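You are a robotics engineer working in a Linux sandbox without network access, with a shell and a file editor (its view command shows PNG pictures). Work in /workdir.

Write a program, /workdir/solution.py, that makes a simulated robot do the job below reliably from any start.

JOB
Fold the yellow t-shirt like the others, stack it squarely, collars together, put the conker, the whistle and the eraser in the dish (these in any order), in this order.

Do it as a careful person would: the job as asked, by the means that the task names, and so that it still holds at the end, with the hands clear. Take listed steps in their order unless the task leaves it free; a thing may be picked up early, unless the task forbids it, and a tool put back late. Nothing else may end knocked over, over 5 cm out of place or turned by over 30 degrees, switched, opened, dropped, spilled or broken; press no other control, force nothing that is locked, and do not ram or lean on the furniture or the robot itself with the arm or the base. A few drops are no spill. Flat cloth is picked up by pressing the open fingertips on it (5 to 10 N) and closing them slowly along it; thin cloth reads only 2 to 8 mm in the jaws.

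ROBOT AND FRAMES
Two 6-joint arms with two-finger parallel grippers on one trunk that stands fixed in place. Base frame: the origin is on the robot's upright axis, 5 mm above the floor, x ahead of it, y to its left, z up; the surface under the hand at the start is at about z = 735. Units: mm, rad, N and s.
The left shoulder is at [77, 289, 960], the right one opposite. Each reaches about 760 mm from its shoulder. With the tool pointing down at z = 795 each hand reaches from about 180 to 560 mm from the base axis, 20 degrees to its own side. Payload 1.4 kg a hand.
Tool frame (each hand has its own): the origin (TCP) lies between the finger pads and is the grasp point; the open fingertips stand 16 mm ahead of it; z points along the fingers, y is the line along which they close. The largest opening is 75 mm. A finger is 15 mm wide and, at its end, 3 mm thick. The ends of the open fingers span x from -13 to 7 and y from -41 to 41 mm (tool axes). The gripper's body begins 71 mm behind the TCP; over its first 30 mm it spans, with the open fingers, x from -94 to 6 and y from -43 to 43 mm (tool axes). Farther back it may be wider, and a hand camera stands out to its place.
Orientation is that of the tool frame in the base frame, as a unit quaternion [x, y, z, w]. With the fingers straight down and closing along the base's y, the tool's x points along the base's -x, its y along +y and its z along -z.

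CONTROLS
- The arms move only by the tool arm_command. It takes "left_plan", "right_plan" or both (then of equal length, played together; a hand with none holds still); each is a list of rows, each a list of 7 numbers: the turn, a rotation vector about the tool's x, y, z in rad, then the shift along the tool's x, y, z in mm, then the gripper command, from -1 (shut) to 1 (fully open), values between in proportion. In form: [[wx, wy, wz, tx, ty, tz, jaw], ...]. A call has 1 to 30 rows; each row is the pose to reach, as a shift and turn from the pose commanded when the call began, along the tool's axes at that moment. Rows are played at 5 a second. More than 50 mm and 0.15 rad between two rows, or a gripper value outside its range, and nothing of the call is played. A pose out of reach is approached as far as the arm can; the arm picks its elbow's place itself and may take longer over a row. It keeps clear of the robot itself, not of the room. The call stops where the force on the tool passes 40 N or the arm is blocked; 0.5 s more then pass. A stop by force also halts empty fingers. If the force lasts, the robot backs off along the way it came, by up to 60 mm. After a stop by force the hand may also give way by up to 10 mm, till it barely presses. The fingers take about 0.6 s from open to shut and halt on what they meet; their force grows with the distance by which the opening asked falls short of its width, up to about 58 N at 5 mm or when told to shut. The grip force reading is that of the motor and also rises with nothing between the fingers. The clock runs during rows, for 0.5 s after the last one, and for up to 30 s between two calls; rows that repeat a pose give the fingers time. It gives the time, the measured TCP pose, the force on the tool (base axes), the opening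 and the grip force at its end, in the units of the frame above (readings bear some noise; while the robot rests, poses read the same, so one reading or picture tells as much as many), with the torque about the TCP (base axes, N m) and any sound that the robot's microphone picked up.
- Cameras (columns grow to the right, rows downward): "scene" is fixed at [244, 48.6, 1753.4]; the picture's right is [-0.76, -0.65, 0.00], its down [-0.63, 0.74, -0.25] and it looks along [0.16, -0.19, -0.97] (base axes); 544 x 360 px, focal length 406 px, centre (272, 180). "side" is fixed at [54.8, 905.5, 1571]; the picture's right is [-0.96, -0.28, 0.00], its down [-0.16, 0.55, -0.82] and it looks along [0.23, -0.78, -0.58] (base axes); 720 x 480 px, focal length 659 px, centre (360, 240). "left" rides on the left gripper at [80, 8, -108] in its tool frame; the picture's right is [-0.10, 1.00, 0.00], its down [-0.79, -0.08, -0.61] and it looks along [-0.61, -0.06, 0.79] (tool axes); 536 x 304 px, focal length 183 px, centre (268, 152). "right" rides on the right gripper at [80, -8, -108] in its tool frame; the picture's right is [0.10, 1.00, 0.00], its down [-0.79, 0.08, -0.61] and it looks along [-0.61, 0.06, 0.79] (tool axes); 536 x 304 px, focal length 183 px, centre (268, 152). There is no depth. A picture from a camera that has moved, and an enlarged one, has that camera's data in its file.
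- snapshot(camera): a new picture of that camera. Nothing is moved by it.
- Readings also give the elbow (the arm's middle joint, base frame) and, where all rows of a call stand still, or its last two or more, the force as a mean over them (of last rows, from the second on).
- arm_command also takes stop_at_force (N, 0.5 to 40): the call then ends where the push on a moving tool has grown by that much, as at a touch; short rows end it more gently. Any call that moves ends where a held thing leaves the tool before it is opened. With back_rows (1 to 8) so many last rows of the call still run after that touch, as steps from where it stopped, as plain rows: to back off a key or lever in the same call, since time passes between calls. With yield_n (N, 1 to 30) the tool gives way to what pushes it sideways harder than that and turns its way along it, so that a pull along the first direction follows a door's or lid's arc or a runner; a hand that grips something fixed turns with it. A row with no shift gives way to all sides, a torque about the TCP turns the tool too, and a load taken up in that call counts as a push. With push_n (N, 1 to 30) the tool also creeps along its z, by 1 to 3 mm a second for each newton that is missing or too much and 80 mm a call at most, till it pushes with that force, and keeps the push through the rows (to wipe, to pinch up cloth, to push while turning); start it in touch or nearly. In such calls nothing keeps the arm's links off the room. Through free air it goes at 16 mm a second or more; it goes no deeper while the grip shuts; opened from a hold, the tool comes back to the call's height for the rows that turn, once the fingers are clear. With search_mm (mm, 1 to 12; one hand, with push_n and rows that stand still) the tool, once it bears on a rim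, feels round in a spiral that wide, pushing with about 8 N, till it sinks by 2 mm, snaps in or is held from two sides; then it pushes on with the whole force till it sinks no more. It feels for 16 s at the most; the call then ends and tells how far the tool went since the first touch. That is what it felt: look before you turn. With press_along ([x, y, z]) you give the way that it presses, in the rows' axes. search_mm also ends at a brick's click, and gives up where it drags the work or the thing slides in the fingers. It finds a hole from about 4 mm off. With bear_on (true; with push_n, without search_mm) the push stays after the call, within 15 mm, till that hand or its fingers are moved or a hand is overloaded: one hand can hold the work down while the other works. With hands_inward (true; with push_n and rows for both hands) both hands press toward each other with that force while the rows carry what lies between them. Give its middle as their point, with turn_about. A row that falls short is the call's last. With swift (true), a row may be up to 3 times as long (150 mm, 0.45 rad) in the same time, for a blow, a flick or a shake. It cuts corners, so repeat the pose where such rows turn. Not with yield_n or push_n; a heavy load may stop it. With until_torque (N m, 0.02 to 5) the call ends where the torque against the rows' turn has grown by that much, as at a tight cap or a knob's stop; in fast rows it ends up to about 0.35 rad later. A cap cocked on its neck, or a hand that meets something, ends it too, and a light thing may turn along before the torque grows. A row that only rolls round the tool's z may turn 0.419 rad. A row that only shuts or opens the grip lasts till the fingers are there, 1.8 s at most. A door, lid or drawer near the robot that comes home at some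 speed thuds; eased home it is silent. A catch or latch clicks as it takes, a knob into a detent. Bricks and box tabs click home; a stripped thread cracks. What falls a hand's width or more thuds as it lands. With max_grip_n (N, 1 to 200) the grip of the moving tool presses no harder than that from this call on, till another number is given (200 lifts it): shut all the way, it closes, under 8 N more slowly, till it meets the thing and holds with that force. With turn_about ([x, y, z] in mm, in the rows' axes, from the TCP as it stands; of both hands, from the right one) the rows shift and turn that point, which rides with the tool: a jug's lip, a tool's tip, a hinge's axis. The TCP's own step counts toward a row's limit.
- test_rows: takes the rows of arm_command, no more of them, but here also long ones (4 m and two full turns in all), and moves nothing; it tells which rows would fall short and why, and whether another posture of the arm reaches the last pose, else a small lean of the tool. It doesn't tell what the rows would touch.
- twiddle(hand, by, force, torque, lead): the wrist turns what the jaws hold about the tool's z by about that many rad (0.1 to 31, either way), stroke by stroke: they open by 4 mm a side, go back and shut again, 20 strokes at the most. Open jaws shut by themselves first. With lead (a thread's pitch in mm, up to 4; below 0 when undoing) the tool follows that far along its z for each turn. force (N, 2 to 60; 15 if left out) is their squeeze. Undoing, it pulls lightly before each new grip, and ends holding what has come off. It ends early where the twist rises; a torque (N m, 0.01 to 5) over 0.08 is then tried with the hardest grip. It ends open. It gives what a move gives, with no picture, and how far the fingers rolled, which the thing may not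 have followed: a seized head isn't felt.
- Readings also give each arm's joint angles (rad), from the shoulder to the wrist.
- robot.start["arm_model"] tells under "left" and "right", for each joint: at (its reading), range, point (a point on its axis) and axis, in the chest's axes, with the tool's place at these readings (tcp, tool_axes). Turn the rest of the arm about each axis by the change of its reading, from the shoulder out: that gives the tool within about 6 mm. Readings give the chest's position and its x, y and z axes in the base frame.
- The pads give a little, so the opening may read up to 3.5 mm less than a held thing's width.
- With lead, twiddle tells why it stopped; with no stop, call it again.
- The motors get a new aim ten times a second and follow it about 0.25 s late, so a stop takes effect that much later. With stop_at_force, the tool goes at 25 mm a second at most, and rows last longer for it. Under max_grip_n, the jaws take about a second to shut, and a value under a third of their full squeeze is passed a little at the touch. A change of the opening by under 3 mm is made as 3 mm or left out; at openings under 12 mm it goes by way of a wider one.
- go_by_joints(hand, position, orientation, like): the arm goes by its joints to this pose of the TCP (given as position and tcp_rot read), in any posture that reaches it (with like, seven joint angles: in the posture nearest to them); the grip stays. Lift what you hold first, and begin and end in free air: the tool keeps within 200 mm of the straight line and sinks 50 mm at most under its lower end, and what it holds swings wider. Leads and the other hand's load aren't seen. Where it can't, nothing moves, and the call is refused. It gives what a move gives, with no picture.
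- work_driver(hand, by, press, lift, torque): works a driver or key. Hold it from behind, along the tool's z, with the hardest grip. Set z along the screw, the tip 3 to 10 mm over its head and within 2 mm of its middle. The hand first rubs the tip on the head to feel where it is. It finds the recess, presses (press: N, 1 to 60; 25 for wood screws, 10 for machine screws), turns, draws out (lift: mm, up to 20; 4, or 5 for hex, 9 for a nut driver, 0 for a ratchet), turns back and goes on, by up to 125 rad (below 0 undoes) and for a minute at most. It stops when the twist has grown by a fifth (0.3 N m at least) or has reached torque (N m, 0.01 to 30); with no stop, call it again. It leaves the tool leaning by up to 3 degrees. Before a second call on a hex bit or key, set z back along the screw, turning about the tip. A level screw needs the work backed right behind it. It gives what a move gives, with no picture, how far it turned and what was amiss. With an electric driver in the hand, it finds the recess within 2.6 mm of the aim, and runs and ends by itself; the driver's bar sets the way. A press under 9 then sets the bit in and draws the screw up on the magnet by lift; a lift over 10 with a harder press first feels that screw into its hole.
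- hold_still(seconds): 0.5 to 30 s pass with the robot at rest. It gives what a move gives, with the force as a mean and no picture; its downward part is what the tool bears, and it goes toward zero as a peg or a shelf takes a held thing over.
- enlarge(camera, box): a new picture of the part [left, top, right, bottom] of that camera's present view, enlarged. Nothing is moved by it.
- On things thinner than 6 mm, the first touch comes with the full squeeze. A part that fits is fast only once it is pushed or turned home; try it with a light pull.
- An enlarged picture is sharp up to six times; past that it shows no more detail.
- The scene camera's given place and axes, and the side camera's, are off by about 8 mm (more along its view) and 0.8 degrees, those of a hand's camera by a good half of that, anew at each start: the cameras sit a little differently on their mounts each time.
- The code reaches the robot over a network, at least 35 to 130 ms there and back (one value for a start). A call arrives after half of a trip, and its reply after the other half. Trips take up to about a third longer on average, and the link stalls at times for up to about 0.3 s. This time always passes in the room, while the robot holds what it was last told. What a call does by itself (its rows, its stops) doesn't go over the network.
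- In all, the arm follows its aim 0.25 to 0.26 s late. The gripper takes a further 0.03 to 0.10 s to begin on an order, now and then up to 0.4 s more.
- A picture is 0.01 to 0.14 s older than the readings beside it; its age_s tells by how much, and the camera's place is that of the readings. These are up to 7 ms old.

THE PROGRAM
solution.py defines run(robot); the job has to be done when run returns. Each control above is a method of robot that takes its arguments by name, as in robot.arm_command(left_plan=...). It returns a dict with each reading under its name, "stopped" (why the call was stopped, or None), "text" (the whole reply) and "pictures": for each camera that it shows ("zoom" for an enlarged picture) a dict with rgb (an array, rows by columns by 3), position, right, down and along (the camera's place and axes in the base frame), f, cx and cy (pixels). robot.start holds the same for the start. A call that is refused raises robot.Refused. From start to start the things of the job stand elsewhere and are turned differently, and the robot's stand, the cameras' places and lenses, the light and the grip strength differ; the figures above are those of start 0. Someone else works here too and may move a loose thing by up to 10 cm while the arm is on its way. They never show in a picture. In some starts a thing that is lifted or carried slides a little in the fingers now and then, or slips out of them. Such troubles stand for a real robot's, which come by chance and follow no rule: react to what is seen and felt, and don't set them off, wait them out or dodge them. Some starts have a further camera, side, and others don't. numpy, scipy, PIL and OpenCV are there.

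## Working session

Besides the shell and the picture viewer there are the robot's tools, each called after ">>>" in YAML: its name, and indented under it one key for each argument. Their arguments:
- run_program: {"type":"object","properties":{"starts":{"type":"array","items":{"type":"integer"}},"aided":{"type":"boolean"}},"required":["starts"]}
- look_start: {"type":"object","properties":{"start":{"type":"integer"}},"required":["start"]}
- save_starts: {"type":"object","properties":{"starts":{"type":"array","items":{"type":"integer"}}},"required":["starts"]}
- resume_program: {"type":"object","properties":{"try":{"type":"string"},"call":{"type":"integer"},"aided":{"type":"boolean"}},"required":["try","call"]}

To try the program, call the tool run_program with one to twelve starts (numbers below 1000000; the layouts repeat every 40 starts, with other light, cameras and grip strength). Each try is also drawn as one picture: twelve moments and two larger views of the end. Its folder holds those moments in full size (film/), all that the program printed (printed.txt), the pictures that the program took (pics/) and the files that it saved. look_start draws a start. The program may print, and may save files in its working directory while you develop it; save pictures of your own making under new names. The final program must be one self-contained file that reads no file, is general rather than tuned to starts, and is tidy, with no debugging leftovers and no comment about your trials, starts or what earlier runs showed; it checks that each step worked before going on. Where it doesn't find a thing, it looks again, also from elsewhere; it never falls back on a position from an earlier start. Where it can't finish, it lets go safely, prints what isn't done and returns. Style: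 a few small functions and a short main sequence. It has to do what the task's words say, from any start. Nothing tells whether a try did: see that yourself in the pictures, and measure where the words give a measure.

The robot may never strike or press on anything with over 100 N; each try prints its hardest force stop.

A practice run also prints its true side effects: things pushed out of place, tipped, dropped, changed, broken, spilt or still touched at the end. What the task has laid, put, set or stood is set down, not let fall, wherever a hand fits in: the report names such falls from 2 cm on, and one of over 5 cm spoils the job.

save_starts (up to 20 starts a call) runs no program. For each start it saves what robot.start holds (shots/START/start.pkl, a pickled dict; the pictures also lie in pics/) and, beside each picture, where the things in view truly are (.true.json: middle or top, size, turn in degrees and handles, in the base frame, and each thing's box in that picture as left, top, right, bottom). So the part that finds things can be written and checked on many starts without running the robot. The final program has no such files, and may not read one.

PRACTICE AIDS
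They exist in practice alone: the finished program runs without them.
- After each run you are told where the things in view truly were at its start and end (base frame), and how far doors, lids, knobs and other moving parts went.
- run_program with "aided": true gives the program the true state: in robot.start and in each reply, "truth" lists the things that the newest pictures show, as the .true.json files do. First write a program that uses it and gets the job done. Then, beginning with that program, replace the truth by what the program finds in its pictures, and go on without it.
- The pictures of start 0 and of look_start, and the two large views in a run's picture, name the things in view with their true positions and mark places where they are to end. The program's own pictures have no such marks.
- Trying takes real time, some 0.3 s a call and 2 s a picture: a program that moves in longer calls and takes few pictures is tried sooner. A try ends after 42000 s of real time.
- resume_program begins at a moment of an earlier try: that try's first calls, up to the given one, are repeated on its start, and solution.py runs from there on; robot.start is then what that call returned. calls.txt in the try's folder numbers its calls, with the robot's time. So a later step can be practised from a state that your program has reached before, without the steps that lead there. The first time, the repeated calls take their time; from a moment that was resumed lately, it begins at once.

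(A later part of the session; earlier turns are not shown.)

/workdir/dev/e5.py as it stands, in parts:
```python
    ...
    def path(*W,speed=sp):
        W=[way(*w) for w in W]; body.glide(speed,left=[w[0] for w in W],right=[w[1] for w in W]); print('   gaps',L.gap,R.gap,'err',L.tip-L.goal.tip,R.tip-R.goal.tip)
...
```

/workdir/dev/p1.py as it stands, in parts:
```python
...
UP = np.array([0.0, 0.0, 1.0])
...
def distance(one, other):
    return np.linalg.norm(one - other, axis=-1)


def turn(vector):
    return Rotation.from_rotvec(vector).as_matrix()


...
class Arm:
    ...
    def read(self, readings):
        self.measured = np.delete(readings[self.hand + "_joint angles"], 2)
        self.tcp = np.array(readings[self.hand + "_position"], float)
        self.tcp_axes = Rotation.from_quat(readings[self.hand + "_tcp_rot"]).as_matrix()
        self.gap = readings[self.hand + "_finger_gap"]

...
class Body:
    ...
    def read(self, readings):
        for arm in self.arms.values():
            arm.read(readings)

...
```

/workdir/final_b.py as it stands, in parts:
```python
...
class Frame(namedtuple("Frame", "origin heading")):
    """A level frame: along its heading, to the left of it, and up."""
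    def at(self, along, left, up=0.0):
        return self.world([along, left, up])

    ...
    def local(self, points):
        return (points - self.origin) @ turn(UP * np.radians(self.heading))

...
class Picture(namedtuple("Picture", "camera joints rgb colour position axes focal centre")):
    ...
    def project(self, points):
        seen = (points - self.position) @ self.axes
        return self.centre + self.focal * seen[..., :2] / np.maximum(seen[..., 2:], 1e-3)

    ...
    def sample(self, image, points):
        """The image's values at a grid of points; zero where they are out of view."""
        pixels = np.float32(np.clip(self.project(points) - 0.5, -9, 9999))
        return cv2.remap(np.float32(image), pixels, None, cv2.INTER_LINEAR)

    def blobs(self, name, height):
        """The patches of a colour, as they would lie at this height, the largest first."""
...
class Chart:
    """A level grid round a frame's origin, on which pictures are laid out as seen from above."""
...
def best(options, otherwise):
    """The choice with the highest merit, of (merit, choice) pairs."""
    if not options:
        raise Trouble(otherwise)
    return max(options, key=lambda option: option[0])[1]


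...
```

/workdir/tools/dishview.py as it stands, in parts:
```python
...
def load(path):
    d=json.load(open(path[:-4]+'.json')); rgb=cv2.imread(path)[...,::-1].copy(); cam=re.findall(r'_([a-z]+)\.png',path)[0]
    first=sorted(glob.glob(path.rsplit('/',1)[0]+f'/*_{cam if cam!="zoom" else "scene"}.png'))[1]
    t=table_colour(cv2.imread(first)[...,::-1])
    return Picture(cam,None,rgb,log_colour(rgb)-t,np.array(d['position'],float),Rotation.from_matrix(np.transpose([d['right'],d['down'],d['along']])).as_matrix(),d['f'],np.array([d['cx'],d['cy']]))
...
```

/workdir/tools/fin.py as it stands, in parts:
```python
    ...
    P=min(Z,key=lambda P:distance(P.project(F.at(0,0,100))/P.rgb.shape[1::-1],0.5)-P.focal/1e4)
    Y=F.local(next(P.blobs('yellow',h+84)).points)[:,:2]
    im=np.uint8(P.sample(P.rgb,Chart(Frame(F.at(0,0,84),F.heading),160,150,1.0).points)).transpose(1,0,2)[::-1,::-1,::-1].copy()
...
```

View /workdir/view/b.png

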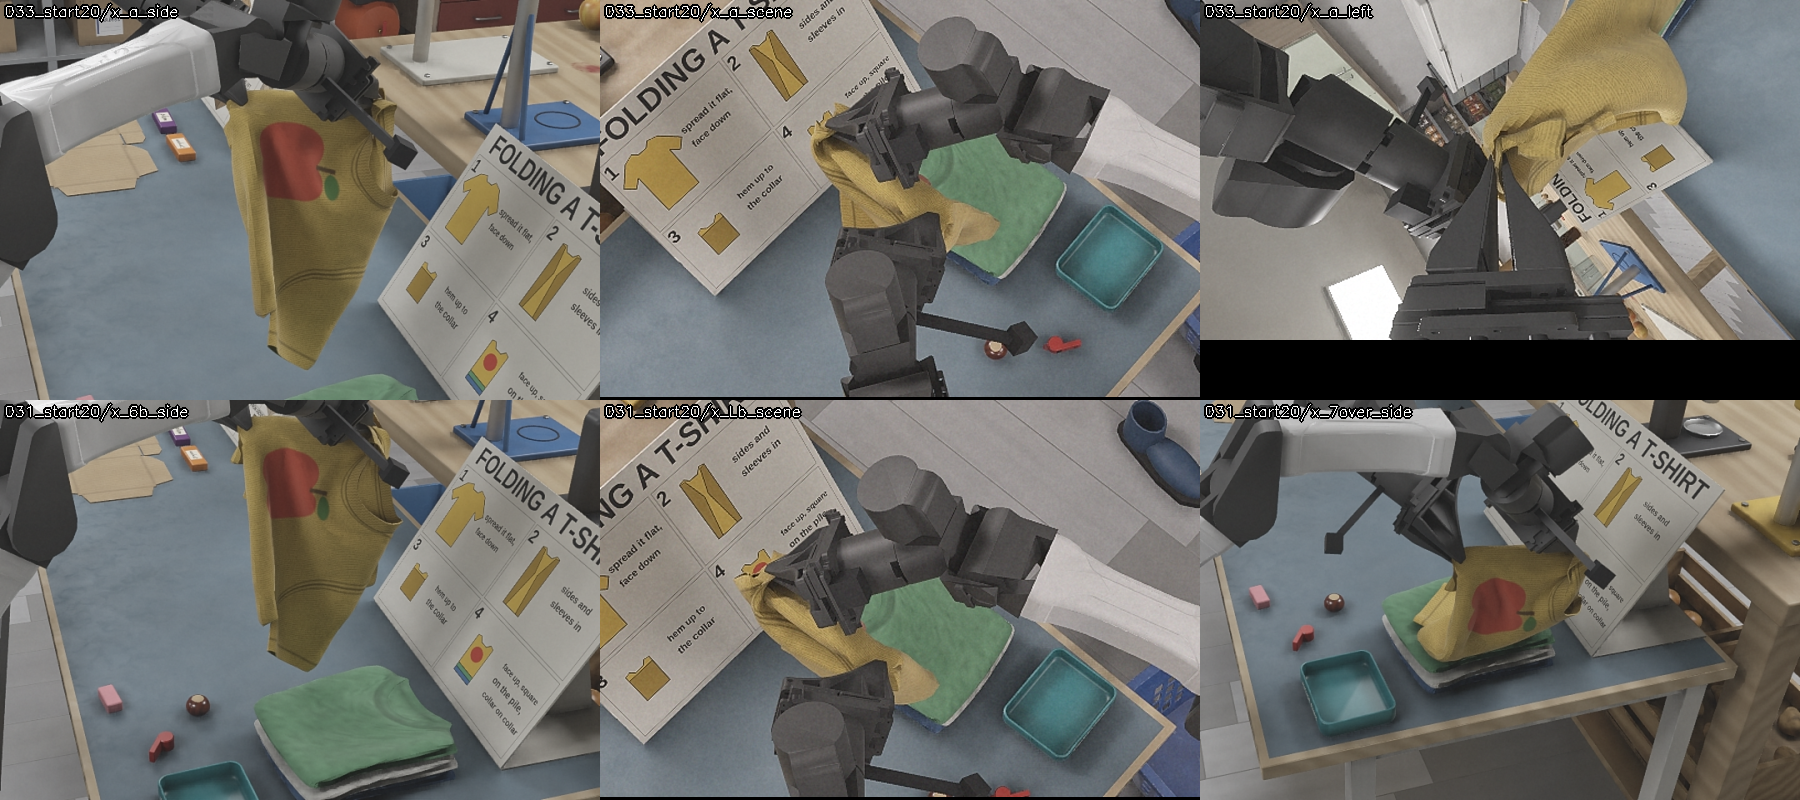

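```bash
cd /workdir && cat > tools/hem.py <<'EOF'
import glob,re,sys,numpy as np
rows=[]
for d in sorted(glob.glob('runs/0[2-9]*_start*/out.txt')):
    s=open(d).read()
    try:
        half=re.search(r'SHIRT half corners (\[\[.*?\]\]) neck \[(.*?)\]',s); end=re.search(r'SHIRT end corners (\[\[.*?\]\]) neck \[(.*?)\]',s)
        H,E=eval(half[1]),eval(end[1]); hn,en=(np.array(x[2].split(),float) for x in (half,end))
        P=re.findall(r'PINCH (\w+) ([\d.]+)',s); g={h:float(v) for h,v in P}; hold=re.findall(r'HOLD ([\d.]+) ([\d.]+)',s)[-1]
        F=re.findall(r'FINAL \[(.*?)\] \[(.*?)\] \[(.*?)\]',s)[-1]
        rows.append(((E[1][0]-en[0])-(H[1][0]-hn[0]),d[5:-8].replace('_start','/'),'half',int(H[0][0]-hn[0]),int(H[1][0]-hn[0]),'end',int(E[0][0]-en[0]),E[0][1],'|',int(E[1][0]-en[0]),E[1][1],'gap',g['left'],g['right'],hold[1],'len',F[2].split()[0]))
    except Exception as e: pass
for r in sorted(rows): print(*r)
EOF
python3 tools/hem.py; cat runs/030_start20/pics/072_left.json | head -c 600
```

```text
-27.0 025/126 half -13 -14 end -38 -3 | -41 -27 gap 7.7 5.4 5.1 len 237.
-14.0 027/136 half -8 -22 end -15 8 | -36 18 gap 5.9 3.6 3.3 len 225.
-13.0 023/124 half -10 -7 end -8 19 | -20 2 gap 5.2 5.2 4.4 len 234.
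-13.0 024/166 half -2 -12 end -16 5 | -25 1 gap 8.4 5.6 5.2 len 223.
-7.0 023/135 half -1 -10 end -1 60 | -17 -12 gap 6.3 3.9 3.8 len 232.
-4.0 020/53 half -4 -6 end -5 55 | -10 -2 gap 4.7 4.7 4.3 len 221.
-4.0 031/28 half 11 22 end 15 70 | 18 -20 gap 4.4 4.3 4.2 len 224.
-3.0 020/90 half -7 2 end -9 27 | -1 10 gap 7.2 4.4 4.0 len 227.
-3.0 027/133 half -7 -10 end -6 28 | -13 13 gap 6.2 4.5 3.6 len 226.
-3.0 027/174 half -2 -6 end -7 51 | -9 -7 gap 4.8 4.8 4.2 len 227.
-3.0 027/218 half -10 -18 end -17 35 | -21 8 gap 5.0 4.6 4.3 len 227.
-2.0 024/124 half -18 -8 end -14 17 | -10 -28 gap 6.3 4.1 3.7 len 231.
-1.0 024/173 half -7 -7 end -12 35 | -8 -8 gap 4.2 4.9 4.8 len 226.
0.0 023/127 half -4 -14 end 6 19 | -14 2 gap 5.5 4.2 4.0 len 236.
0.0 031/108 half -1 16 end -18 54 | 16 -27 gap 6.6 3.7 3.7 len 219.
1.0 031/68 half 6 6 end 6 64 | 7 -32 gap 6.6 4.2 3.8 len 221.
2.0 024/137 half -4 -21 end -12 11 | -19 0 gap 5.9 5.2 4.8 len 222.
3.0 020/45 half 10 8 end 4 70 | 11 -21 gap 5.8 4.3 4.3 len 218.
3.0 024/160 half 10 6 end 6 54 | 9 -41 gap 5.2 4.5 4.4 len 219.
4.0 020/56 half -14 -21 end -18 23 | -17 -13 gap 3.7 5.4 5.1 len 226.
4.0 023/129 half -3 -2 end -1 24 | 2 -6 gap 6.4 5.6 5.3 len 225.
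5.0 025/166 half -1 0 end -2 37 | 5 -41 gap 6.6 3.5 3.1 len 225.
6.0 024/127 half 6 -2 end 7 51 | 4 -33 gap 7.3 3.7 3.5 len 221.
6.0 027/164 half 7 18 end 3 39 | 24 -48 gap 5.2 4.5 4.2 len 224.
6.0 031/21 half 5 11 end 9 28 | 17 -54 gap 4.8 7.9 5.0 len 221.
7.0 023/130 half 0 2 end -5 46 | 9 0 gap 6.0 5.5 5.2 len 221.
7.0 023/134 half -3 -12 end -7 27 | -5 -6 gap 4.2 5.2 5.0 len 220.
7.0 024/171 half -3 -9 end -4 34 | -2 -23 gap 5.9 4.3 4.0 len 225.
8.0 020/48 half 1 4 end 1 23 | 12 -19 gap 6.1 4.6 4.3 len 212.
9.0 025/179 half -9 0 end 1 20 | 9 -40 gap 6.0 4.2 4.0 len 220.
9.0 031/20 half 1 -4 end 0 45 | 5 -17 gap 6.5 3.7 3.6 len 218.
10.0 023/59 half -6 -24 end -14 6 | -14 -17 gap 6.8 3.9 3.9 len 225.
11.0 020/58 half -10 -36 end -12 44 | -25 14 gap 5.0 5.6 3.6 len 225.
11.0 020/59 half 4 -1 end 3 16 | 10 -40 gap 6.5 7.3 6.5 len 221.
12.0 024/176 half 0 -24 end -12 27 | -12 -21 gap 7.0 3.8 3.5 len 228.
14.0 031/60 half -12 -16 end -19 22 | -2 -22 gap 5.8 3.7 3.4 len 224.
14.0 031/65 half -8 -4 end 4 23 | 10 -42 gap 5.9 4.5 4.5 len 219.
15.0 020/51 half -7 -22 end -13 13 | -7 -8 gap 5.6 5.6 5.0 len 224.
15.0 020/55 half 14 -9 end 3 38 | 6 -32 gap 5.1 6.6 6.2 len 215.
16.0 023/132 half 8 -18 end -12 43 | -2 -20 gap 6.5 5.1 4.8 len 223.
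17.0 020/92 half -14 0 end 12 15 | 17 -25 gap 4.3 4.6 4.8 len 217.
17.0 027/201 half 4 5 end 9 18 | 22 -48 gap 4.4 3.6 3.6 len 222.
18.0 023/58 half -12 -11 end -5 52 | 7 -10 gap 6.3 5.9 4.6 len 226.
18.0 024/162 half -2 -25 end -1 17 | -7 0 gap 4.4 3.7 3.2 len 221.
18.0 027/212 half 10 0 end 8 35 | 18 -49 gap 4.8 4.1 4.1 len 214.
19.0 023/137 half -8 -22 end -9 16 | -3 -29 gap 4.4 4.4 4.1 len 224.
19.0 027/172 half 5 -13 end 6 28 | 6 -27 gap 6.0 6.3 5.6 len 223.
20.0 020/82 half 13 0 end 13 61 | 20 -35 gap 5.0 4.5 4.0 len 222.
20.0 027/214 half 1 -25 end -7 35 | -5 -5 gap 5.7 5.5 5.2 len 227.
20.0 031/67 half -13 -47 end -1 88 | -27 30 gap 6.3 4.4 4.1 len 228.
24.0 020/57 half -6 -21 end 2 25 | 3 -34 gap 4.5 4.5 4.5 len 224.
24.0 024/163 half -11 -21 end -14 3 | 3 -42 gap 5.8 5.8 5.8 len 217.
24.0 024/165 half -2 -13 end 2 19 | 11 -22 gap 7.4 4.4 4.1 len 219.
24.0 031/107 half -10 -42 end -15 68 | -18 4 gap 5.0 4.5 4.5 len 225.
24.0 031/25 half -5 -30 end -7 21 | -6 -19 gap 4.2 4.2 3.9 len 222.
26.0 027/213 half -7 -19 end 1 48 | 7 -17 gap 5.0 4.1 3.9 len 220.
30.0 031/61 half -5 -17 end 7 24 | 13 -46 gap 6.5 4.3 4.3 len 219.
33.0 027/217 half -12 -18 end 6 46 | 15 -46 gap 4.8 4.5 4.2 len 218.
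36.0 023/121 half 1 -11 end 4 16 | 25 -48 gap 3.1 4.2 3.8 len 227.
37.0 023/126 half -18 -20 end -5 31 | 17 -45 gap 4.5 5.4 5.1 len 219.
50.0 024/168 half -15 -39 end -5 16 | 11 -52 gap 6.2 4.3 4.2 len 228.
55.0 031/27 half -5 -63 end -8 68 | -8 -18 gap 4.2 4.5 3.9 len 220.
62.0 027/125 half 14 -38 end 5 51 | 24 -49 gap 7.1 4.8 4.6 len 226.
{"position": [530.9, 405.3, 941.7], "right": [0.9858, -0.1278, 0.1086], "down": [-0.1439, -0.3114, 0.9394], "along": [-0.0863, -0.9416, -0.3254], "f": 183.0, "cx": 268.0, "cy": 152.0, "age_s": 0.029}
```

```bash
cd /workdir && cat tools/dishview.py; cat > tools/prot.py <<'EOF'
"""per side: how far the outline sticks out beyond its median line (hem end, collar end, left, right)"""
import sys,glob; PATS=sys.argv[1:]; sys.argv=['x']; sys.path.insert(0,'/workdir/tools')
from dishview import *
def prot(L):
    (c,(a,b),ang)=cv2.minAreaRect(np.float32(L)); best=None
    for ang in np.arange(-10,10.1,1):
        R=turn(UP*np.radians(ang))[:2,:2]; Q=L@R; out=[]; med=[]
        for ax,s in ((0,-1),(0,1),(1,1),(1,-1)):
            o=Q[:,1-ax]; bins=np.int32((o-o.min())/4); pr=np.array([(s*Q[bins==k,ax]).max() for k in range(2,bins.max()-2)])
            out.append(pr.max()-np.median(pr)); med.append(np.median(pr))
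        inside=np.mean((Q[:,0]>-med[0])&(Q[:,0]<med[1])&(Q[:,1]<med[2])&(Q[:,1]>-med[3]))
        if best is None or inside>best[0]: best=(inside,ang,np.round(out).astype(int))
    return best[1:]
rows=[];greens=[]
for r in [d for p in PATS for d in sorted(glob.glob(f'runs/{p}_start*'))]:
    try:
        Z=[load(f) for f in sorted(glob.glob(r+'/pics/*_zoom.png'))]; h=741
        Z=[z for z in Z if np.allclose(z.position,Z[0].position)]
        b=next(Z[0].blobs('green',h+58)); F=Frame(b.frame.at(0,0,-58),b.frame.heading); G=F.local(b.points)[:,:2]
        C=[P for P in Z if distance(P.project(F.at(0,0,85))/P.rgb.shape[1::-1],0.5)<0.12] or [min(Z,key=lambda P:distance(P.project(F.at(0,0,100))/P.rgb.shape[1::-1],0.5)-P.focal/1e4)]
        Y=F.local(next(C[-1].blobs('yellow',h+80)).points)[:,:2]
        if np.ptp(Y,axis=0).max()>270: continue
        a,p=prot(Y); rows.append(p); greens.append(prot(G)[1])
        if (p>[11,22,13,13]).any(): print(r[5:],a,p)
    except Exception as e: pass
print(len(rows),'yellow pct 10/50/90',np.percentile(rows,[10,50,90],axis=0).round().tolist(),'green',np.median(greens,axis=0))
EOF
python3 tools/prot.py 020 023 024 027 028 030 031; python3 - <<'EOF'
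import sys,glob; sys.argv=['x']; sys.path.insert(0,'/workdir/tools')
from dishview import *
T=[]
for r in ('runs/030_start22','runs/030_start28','runs/030_start24'):
    P=load(sorted(glob.glob(r+'/pics/*_zoom.png'))[0]); b=next(P.blobs('green',741+58)); F=b.frame
    T.append(np.uint8(P.sample(P.rgb,Chart(F,150,130,0.6).points).transpose(1,0,2)[::-1,::-1,::-1]))
cv2.imwrite('view/a.png',np.hstack(T))
EOF
```

```text
import sys,json,glob,re
sys.path[:0]=['/workdir/tools']
src=''.join(open(f'/workdir/dev/p{k}.py').read() for k in range(1,7)); exec(src)
def load(path):
    d=json.load(open(path[:-4]+'.json')); rgb=cv2.imread(path)[...,::-1].copy(); cam=re.findall(r'_([a-z]+)\.png',path)[0]
    first=sorted(glob.glob(path.rsplit('/',1)[0]+f'/*_{cam if cam!="zoom" else "scene"}.png'))[1]
    t=table_colour(cv2.imread(first)[...,::-1])
    return Picture(cam,None,rgb,log_colour(rgb)-t,np.array(d['position'],float),Rotation.from_matrix(np.transpose([d['right'],d['down'],d['along']])).as_matrix(),d['f'],np.array([d['cx'],d['cy']]))
if __name__=='__main__':
    ims=[]
    for p in sys.argv[1:]:
        P=load(p); im=P.rgb[...,::-1].copy()
        for u,v in P.border('dish','table'): im[int(v),int(u)]=(0,0,255)
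        ims.append(im)
    while len(ims)%3: ims.append(ims[0]*0)
    cv2.imwrite('/workdir/view/a.png',np.vstack([np.hstack(ims[k:k+3]) for k in range(0,len(ims),3)]))
030_start21 2.0 [12  7  1  2]
82 yellow pct 10/50/90 [[0.0, 3.0, 0.0, 1.0], [2.0, 9.0, 1.0, 2.0], [7.0, 11.0, 5.0, 6.0]] green [2. 7. 2. 2.]
```

View /workdir/view/a.png

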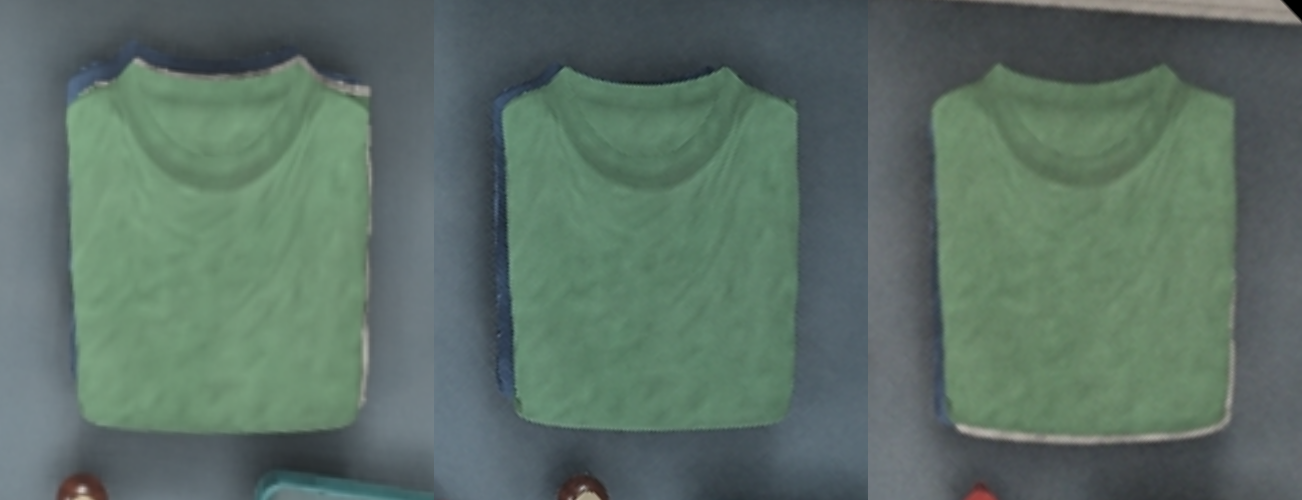

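```bash
cd /workdir && cat dev/p[1-6].py > solution.py && md5sum solution.py
```

```text
5a084e942bf8cd17eb04253967cdb297  solution.py
```

>>> run_program:
  starts: [30,31,32,33,34,35,36,37,38,39]

```text
start 30: the program ran to its end; ended at 352 s after 155 calls; force stops 0; side effects: none; picture: runs/034_start30/film.png
truly, at the start (base frame, mm): yellow t-shirt middle [578.0, 267.0, 735.0], its own corners (two of the hem, then the upper outer ends) [[377.0, 469.0, 734.0], [322.0, 141.0, 735.0], [650.0, -1.0, 736.0], [733.0, 497.0, 736.0]], the middle of its top edge [778.0, 234.0, 734.0], 100% lying open; conker middle [363.0, -56.0, 745.0], turned -79.0 degrees; finds dish top [357.0, -215.0, 737.0], turned -100.0 degrees; whistle middle [409.0, -7.0, 742.0], turned -174.0 degrees; eraser middle [373.0, 86.0, 741.0], turned -106.0 degrees; dish middle [357.0, -215.0, 747.0], turned -100.0 degrees; folded green t-shirt middle [563.0, -176.0, 785.0], turned -97.0 degrees; folded white t-shirt middle [566.0, -183.0, 763.0], turned -96.0 degrees; folded blue t-shirt middle [571.0, -180.0, 743.0], turned -98.0 degrees
truly, at the end (base frame, mm): yellow t-shirt middle [540.0, -172.0, 809.0], its own corners (two of the hem, then the upper outer ends) [[649.0, -154.0, 797.0], [615.0, -151.0, 797.0], [550.0, -102.0, 796.0], [564.0, -213.0, 811.0]], the middle of its top edge [648.0, -193.0, 800.0], 26% lying open; conker middle [362.0, -184.0, 749.0], turned -41.0 degrees; finds dish top [358.0, -213.0, 737.0], turned -102.0 degrees; whistle middle [374.0, -235.0, 746.0], turned -77.0 degrees; eraser middle [336.0, -228.0, 745.0], turned -87.0 degrees

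start 31: the program ran to its end; ended at 291 s after 138 calls; force stops 0; side effects: none; picture: runs/034_start31/film.png
truly, at the start (base frame, mm): yellow t-shirt middle [531.0, 325.0, 741.0], its own corners (two of the hem, then the upper outer ends) [[323.0, 519.0, 740.0], [281.0, 189.0, 741.0], [614.0, 60.0, 741.0], [670.0, 559.0, 740.0]], the middle of its top edge [733.0, 300.0, 740.0], 100% lying open; conker middle [372.0, -74.0, 751.0], turned 26.0 degrees; finds dish top [377.0, -190.0, 743.0], turned -98.0 degrees; whistle middle [312.0, -56.0, 748.0], turned -104.0 degrees; eraser middle [405.0, 18.0, 747.0], turned 98.0 degrees; dish middle [377.0, -190.0, 753.0], turned -98.0 degrees; folded green t-shirt middle [596.0, -77.0, 791.0], turned -76.0 degrees; folded white t-shirt middle [602.0, -81.0, 769.0], turned -75.0 degrees; folded blue t-shirt middle [606.0, -72.0, 749.0], turned -77.0 degrees
truly, at the end (base frame, mm): yellow t-shirt middle [592.0, -67.0, 813.0], its own corners (two of the hem, then the upper outer ends) [[679.0, -15.0, 802.0], [709.0, -65.0, 802.0], [613.0, -4.0, 802.0], [618.0, -102.0, 811.0]], the middle of its top edge [691.0, -45.0, 809.0], 26% lying open; conker middle [377.0, -157.0, 755.0], turned -67.0 degrees; finds dish top [376.0, -191.0, 743.0], turned -98.0 degrees; whistle middle [387.0, -212.0, 752.0], turned 111.0 degrees; eraser middle [346.0, -213.0, 751.0], turned -98.0 degrees

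start 32: the program ran to its end; ended at 359 s after 170 calls; force stops 0; side effects: none; picture: runs/034_start32/film.png
truly, at the start (base frame, mm): yellow t-shirt middle [554.0, 372.0, 738.0], its own corners (two of the hem, then the upper outer ends) [[327.0, 546.0, 737.0], [317.0, 213.0, 738.0], [661.0, 117.0, 738.0], [676.0, 621.0, 738.0]], the middle of its top edge [757.0, 366.0, 737.0], 100% lying open; conker middle [357.0, 167.0, 747.0], turned 69.0 degrees; finds dish top [381.0, -140.0, 739.0], turned -90.0 degrees; whistle middle [337.0, 9.0, 744.0], turned -99.0 degrees; eraser middle [425.0, 138.0, 743.0], turned 29.0 degrees; dish middle [381.0, -140.0, 749.0], turned -90.0 degrees; folded green t-shirt middle [583.0, -74.0, 787.0], turned -90.0 degrees; folded white t-shirt middle [587.0, -82.0, 766.0], turned -89.0 degrees; folded blue t-shirt middle [592.0, -78.0, 745.0], turned -92.0 degrees
truly, at the end (base frame, mm): yellow t-shirt middle [564.0, -71.0, 812.0], its own corners (two of the hem, then the upper outer ends) [[661.0, -52.0, 800.0], [639.0, -60.0, 807.0], [577.0, 0.0, 799.0], [605.0, -108.0, 807.0]], the middle of its top edge [672.0, -79.0, 803.0], 26% lying open; conker middle [382.0, -110.0, 751.0], turned 8.0 degrees; finds dish top [381.0, -140.0, 739.0], turned -90.0 degrees; whistle middle [400.0, -159.0, 748.0], turned -61.0 degrees; eraser middle [366.0, -162.0, 747.0], turned -76.0 degrees

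start 33: the program ran to its end; ended at 301 s after 148 calls; force stops 0; side effects: none; picture: runs/034_start33/film.png
truly, at the start (base frame, mm): yellow t-shirt middle [526.0, 193.0, 744.0], its own corners (two of the hem, then the upper outer ends) [[298.0, 365.0, 743.0], [291.0, 32.0, 744.0], [635.0, -61.0, 744.0], [646.0, 443.0, 744.0]], the middle of its top edge [729.0, 189.0, 743.0], 100% lying open; conker middle [326.0, -144.0, 753.0], turned -161.0 degrees; finds dish top [365.0, -331.0, 745.0], turned -85.0 degrees; whistle middle [391.0, -184.0, 750.0], turned 37.0 degrees; eraser middle [353.0, -78.0, 749.0], turned 106.0 degrees; dish middle [365.0, -331.0, 755.0], turned -85.0 degrees; folded green t-shirt middle [560.0, -199.0, 793.0], turned -82.0 degrees; folded white t-shirt middle [566.0, -200.0, 772.0], turned -81.0 degrees; folded blue t-shirt middle [571.0, -196.0, 751.0], turned -83.0 degrees
truly, at the end (base frame, mm): yellow t-shirt middle [553.0, -202.0, 816.0], its own corners (two of the hem, then the upper outer ends) [[653.0, -137.0, 805.0], [665.0, -202.0, 805.0], [563.0, -135.0, 805.0], [579.0, -242.0, 815.0]], the middle of its top edge [656.0, -199.0, 814.0], 25% lying open; conker middle [360.0, -293.0, 757.0], turned 29.0 degrees; finds dish top [365.0, -331.0, 745.0], turned -85.0 degrees; whistle middle [377.0, -356.0, 754.0], turned -84.0 degrees; eraser middle [346.0, -344.0, 753.0], turned -84.0 degrees; dish middle [365.0, -331.0, 755.0], turned -85.0 degrees
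Trying again, as a small thing is no longer where it was

start 34: the program ran to its end; ended at 298 s after 140 calls; force stops 0; side effects: none; picture: runs/034_start34/film.png
truly, at the start (base frame, mm): yellow t-shirt middle [442.0, 229.0, 735.0], its own corners (two of the hem, then the upper outer ends) [[213.0, 399.0, 735.0], [208.0, 66.0, 735.0], [553.0, -25.0, 736.0], [560.0, 480.0, 736.0]], the middle of its top edge [645.0, 226.0, 735.0], 100% lying open; conker middle [339.0, 4.0, 745.0], turned -143.0 degrees; finds dish top [290.0, -273.0, 737.0], turned -98.0 degrees; whistle middle [252.0, -143.0, 742.0], turned -37.0 degrees; eraser middle [251.0, 18.0, 741.0], turned -5.0 degrees; folded green t-shirt middle [503.0, -164.0, 785.0], turned -91.0 degrees; dish middle [290.0, -273.0, 747.0], turned -98.0 degrees; folded white t-shirt middle [507.0, -174.0, 764.0], turned -90.0 degrees; folded blue t-shirt middle [512.0, -170.0, 743.0], turned -92.0 degrees
truly, at the end (base frame, mm): yellow t-shirt middle [495.0, -161.0, 808.0], its own corners (two of the hem, then the upper outer ends) [[597.0, -114.0, 797.0], [580.0, -155.0, 797.0], [525.0, -99.0, 796.0], [524.0, -201.0, 805.0]], the middle of its top edge [604.0, -164.0, 797.0], 26% lying open; conker middle [289.0, -241.0, 749.0], turned 67.0 degrees; finds dish top [290.0, -273.0, 737.0], turned -98.0 degrees; whistle middle [268.0, -290.0, 746.0], turned 77.0 degrees; eraser middle [309.0, -283.0, 748.0], turned 50.0 degrees
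Trying again, as the fingers missed a small thing

start 35: the program ran to its end; ended at 304 s after 140 calls; force stops 0; side effects: none; picture: runs/034_start35/film.png
truly, at the start (base frame, mm): yellow t-shirt middle [590.0, 277.0, 751.0], its own corners (two of the hem, then the upper outer ends) [[360.0, 447.0, 750.0], [356.0, 114.0, 751.0], [701.0, 23.0, 751.0], [708.0, 527.0, 751.0]], the middle of its top edge [792.0, 274.0, 750.0], 100% lying open; conker middle [417.0, -52.0, 760.0], turned 79.0 degrees; finds dish top [473.0, -232.0, 752.0], turned -86.0 degrees; whistle middle [386.0, -171.0, 757.0], turned 101.0 degrees; eraser middle [470.0, -40.0, 756.0], turned 81.0 degrees; dish middle [473.0, -232.0, 762.0], turned -86.0 degrees; folded green t-shirt middle [682.0, -128.0, 800.0], turned -80.0 degrees; folded white t-shirt middle [688.0, -129.0, 779.0], turned -79.0 degrees; folded blue t-shirt middle [693.0, -124.0, 758.0], turned -81.0 degrees
truly, at the end (base frame, mm): yellow t-shirt middle [674.0, -128.0, 822.0], its own corners (two of the hem, then the upper outer ends) [[770.0, -77.0, 812.0], [793.0, -121.0, 812.0], [693.0, -55.0, 812.0], [701.0, -170.0, 820.0]], the middle of its top edge [776.0, -116.0, 822.0], 26% lying open; conker middle [462.0, -207.0, 764.0], turned 2.0 degrees; finds dish top [465.0, -238.0, 752.0], turned -81.0 degrees; whistle middle [486.0, -259.0, 761.0], turned -69.0 degrees; eraser middle [446.0, -262.0, 760.0], turned 129.0 degrees

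start 36: the program ran to its end; ended at 362 s after 185 calls; force stops 0; side effects: none; picture: runs/034_start36/film.png
truly, at the start (base frame, mm): yellow t-shirt middle [580.0, 294.0, 737.0], its own corners (two of the hem, then the upper outer ends) [[342.0, 452.0, 736.0], [355.0, 119.0, 737.0], [704.0, 46.0, 738.0], [685.0, 550.0, 738.0]], the middle of its top edge [783.0, 301.0, 736.0], 100% lying open; conker middle [423.0, -123.0, 747.0], turned -96.0 degrees; finds dish top [447.0, -223.0, 739.0], turned -86.0 degrees; whistle middle [401.0, -63.0, 744.0], turned -59.0 degrees; eraser middle [443.0, 69.0, 743.0], turned -20.0 degrees; dish middle [447.0, -223.0, 749.0], turned -86.0 degrees
truly, at the end (base frame, mm): yellow t-shirt middle [658.0, -155.0, 809.0], its own corners (two of the hem, then the upper outer ends) [[755.0, -110.0, 799.0], [765.0, -173.0, 798.0], [687.0, -104.0, 798.0], [689.0, -196.0, 807.0]], the middle of its top edge [766.0, -153.0, 808.0], 26% lying open; conker middle [446.0, -190.0, 751.0], turned 48.0 degrees; finds dish top [447.0, -223.0, 739.0], turned -86.0 degrees; whistle middle [426.0, -246.0, 748.0], turned -62.0 degrees; eraser middle [465.0, -249.0, 747.0], turned -86.0 degrees
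Trying again, as a move stopped in row 17 (left hand): the held thing left the tool; the commanded pose is now the measured one
Trying again, as a small thing is out of reach
Trying again, as a small thing is out of reach
Trying again, as a small thing is out of reach
Trying again, as a small thing is out of reach
Trying again, as a small thing is out of reach

start 37: the program ran to its end; ended at 474 s after 221 calls; force stops 0; side effects: none; picture: runs/034_start37/film.png
truly, at the start (base frame, mm): yellow t-shirt middle [556.0, 405.0, 747.0], its own corners (two of the hem, then the upper outer ends) [[328.0, 576.0, 746.0], [321.0, 243.0, 747.0], [665.0, 150.0, 747.0], [677.0, 654.0, 747.0]], the middle of its top edge [759.0, 400.0, 746.0], 100% lying open; conker middle [339.0, 84.0, 756.0], turned -7.0 degrees; finds dish top [391.0, -111.0, 748.0], turned -92.0 degrees; whistle middle [523.0, 143.0, 753.0], turned -180.0 degrees; eraser middle [416.0, 163.0, 752.0], turned 47.0 degrees; dish middle [391.0, -111.0, 758.0], turned -92.0 degrees; folded green t-shirt middle [593.0, -18.0, 796.0], turned -79.0 degrees; folded white t-shirt middle [600.0, -18.0, 775.0], turned -77.0 degrees; folded blue t-shirt middle [604.0, -11.0, 754.0], turned -80.0 degrees
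truly, at the end (base frame, mm): yellow t-shirt middle [592.0, -19.0, 820.0], its own corners (two of the hem, then the upper outer ends) [[682.0, 31.0, 808.0], [681.0, -5.0, 808.0], [619.0, 36.0, 808.0], [604.0, -62.0, 825.0]], the middle of its top edge [691.0, 7.0, 818.0], 25% lying open; conker middle [383.0, -97.0, 760.0], turned -140.0 degrees; finds dish top [391.0, -111.0, 748.0], turned -92.0 degrees; whistle middle [402.0, -120.0, 757.0], turned -88.0 degrees; eraser middle [365.0, -146.0, 756.0], turned 86.0 degrees
Trying again, as the fingers missed a small thing

start 38: the program ran to its end; ended at 286 s after 137 calls; force stops 0; side effects: none; picture: runs/034_start38/film.png
truly, at the start (base frame, mm): yellow t-shirt middle [560.0, 283.0, 739.0], its own corners (two of the hem, then the upper outer ends) [[356.0, 483.0, 739.0], [305.0, 153.0, 739.0], [634.0, 16.0, 740.0], [711.0, 515.0, 740.0]], the middle of its top edge [760.0, 252.0, 739.0], 100% lying open; conker middle [304.0, -42.0, 749.0], turned -108.0 degrees; finds dish top [343.0, -206.0, 741.0], turned -77.0 degrees; whistle middle [399.0, 0.0, 746.0], turned -65.0 degrees; eraser middle [332.0, 10.0, 745.0], turned 16.0 degrees; dish middle [343.0, -206.0, 751.0], turned -77.0 degrees; folded green t-shirt middle [561.0, -181.0, 789.0], turned -92.0 degrees; folded white t-shirt middle [567.0, -185.0, 768.0], turned -91.0 degrees; folded blue t-shirt middle [573.0, -182.0, 747.0], turned -94.0 degrees
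truly, at the end (base frame, mm): yellow t-shirt middle [558.0, -186.0, 812.0], its own corners (two of the hem, then the upper outer ends) [[663.0, -157.0, 801.0], [666.0, -210.0, 801.0], [601.0, -134.0, 800.0], [573.0, -235.0, 809.0]], the middle of its top edge [652.0, -178.0, 806.0], 26% lying open; conker middle [330.0, -169.0, 753.0], turned 86.0 degrees; finds dish top [342.0, -206.0, 741.0], turned -77.0 degrees; whistle middle [365.0, -227.0, 750.0], turned 125.0 degrees; eraser middle [323.0, -233.0, 749.0], turned -63.0 degrees

start 39: the program ran to its end; ended at 129 s after 74 calls; force stops 0; side effects: none; picture: runs/034_start39/film.png
truly, at the start (base frame, mm): yellow t-shirt middle [345.0, 233.0, 748.0], its own corners (two of the hem, then the upper outer ends) [[60.0, 208.0, 747.0], [277.0, -44.0, 748.0], [596.0, 116.0, 748.0], [267.0, 499.0, 748.0]], the middle of its top edge [499.0, 365.0, 747.0], 100% lying open; conker middle [426.0, -180.0, 757.0], turned 120.0 degrees; finds dish top [563.0, -244.0, 749.0], turned -50.0 degrees; whistle middle [455.0, -83.0, 754.0], turned 43.0 degrees; eraser middle [378.0, -116.0, 753.0], turned 45.0 degrees; dish middle [563.0, -244.0, 759.0], turned -50.0 degrees; folded green t-shirt middle [665.0, -38.0, 797.0], turned -41.0 degrees; folded white t-shirt middle [671.0, -36.0, 776.0], turned -40.0 degrees; folded blue t-shirt middle [672.0, -29.0, 755.0], turned -43.0 degrees
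truly, at the end (base frame, mm): yellow t-shirt middle [695.0, 84.0, 798.0], its own corners (two of the hem, then the upper outer ends) [[731.0, 147.0, 764.0], [765.0, 36.0, 757.0], [742.0, 45.0, 808.0], [566.0, 68.0, 760.0]], the middle of its top edge [768.0, 127.0, 785.0], 21% lying open; conker middle [426.0, -180.0, 757.0], turned 120.0 degrees; finds dish top [563.0, -244.0, 749.0], turned -50.0 degrees; whistle middle [455.0, -83.0, 754.0], turned 43.0 degrees; eraser middle [378.0, -116.0, 753.0], turned 45.0 degrees; folded green t-shirt middle [665.0, -38.0, 797.0], turned -41.0 degrees; folded white t-shirt middle [671.0, -36.0, 776.0], turned -40.0 degrees; folded blue t-shirt middle [672.0, -29.0, 755.0], turned -43.0 degrees; dish middle [563.0, -244.0, 759.0], turned -50.0 degrees; folding card middle [788.0, 228.0, 878.0], turned -44.0 degrees
Not done: folding and stacking the t-shirt, and putting the conker, the whistle and the eraser in the dish; the right hand fell short of its goal.
```

```bash
cd /workdir; sed -i "s/^    Y=F.local(next(P.blobs('yellow',h+84)).points)\[:,:2\]/    Y=F.local(next(P.blobs('yellow',h+84),b).points)[:,:2]/" tools/fin.py; python3 tools/fin.py 034; python3 tools/prot.py 034
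```

```text
30 edges off [-20.  -3.] [-4.  3.] size [230. 182.] green [214. 176.]
31 edges off [7. 6.] [ 7. 11.] size [218. 182.] green [218. 177.]
32 edges off [-16.   6.] [-2.  8.] size [236. 180.] green [222. 179.]
33 edges off [ 3. -0.] [4. 6.] size [220. 187.] green [220. 181.]
34 edges off [3. 6.] [ 2. 12.] size [218. 184.] green [218. 178.]
35 edges off [4. 0.] [ 3. -1.] size [217. 179.] green [218. 180.]
36 edges off [ 6. -5.] [10.  2.] size [225. 192.] green [220. 185.]
37 edges off [ 8. -2.] [7. 7.] size [219. 187.] green [220. 179.]
38 edges off [ 4. -1.] [4. 2.] size [222. 186.] green [223. 183.]
39 edges off [-123.  240.] [ 85. 399.] size [430. 340.] green [223. 181.]
034_start30 5.0 [13  9  4  0]
9 yellow pct 10/50/90 [[1.0, 6.0, 1.0, 1.0], [3.0, 8.0, 2.0, 2.0], [11.0, 9.0, 4.0, 4.0]] green [2. 7. 3. 2.]
```

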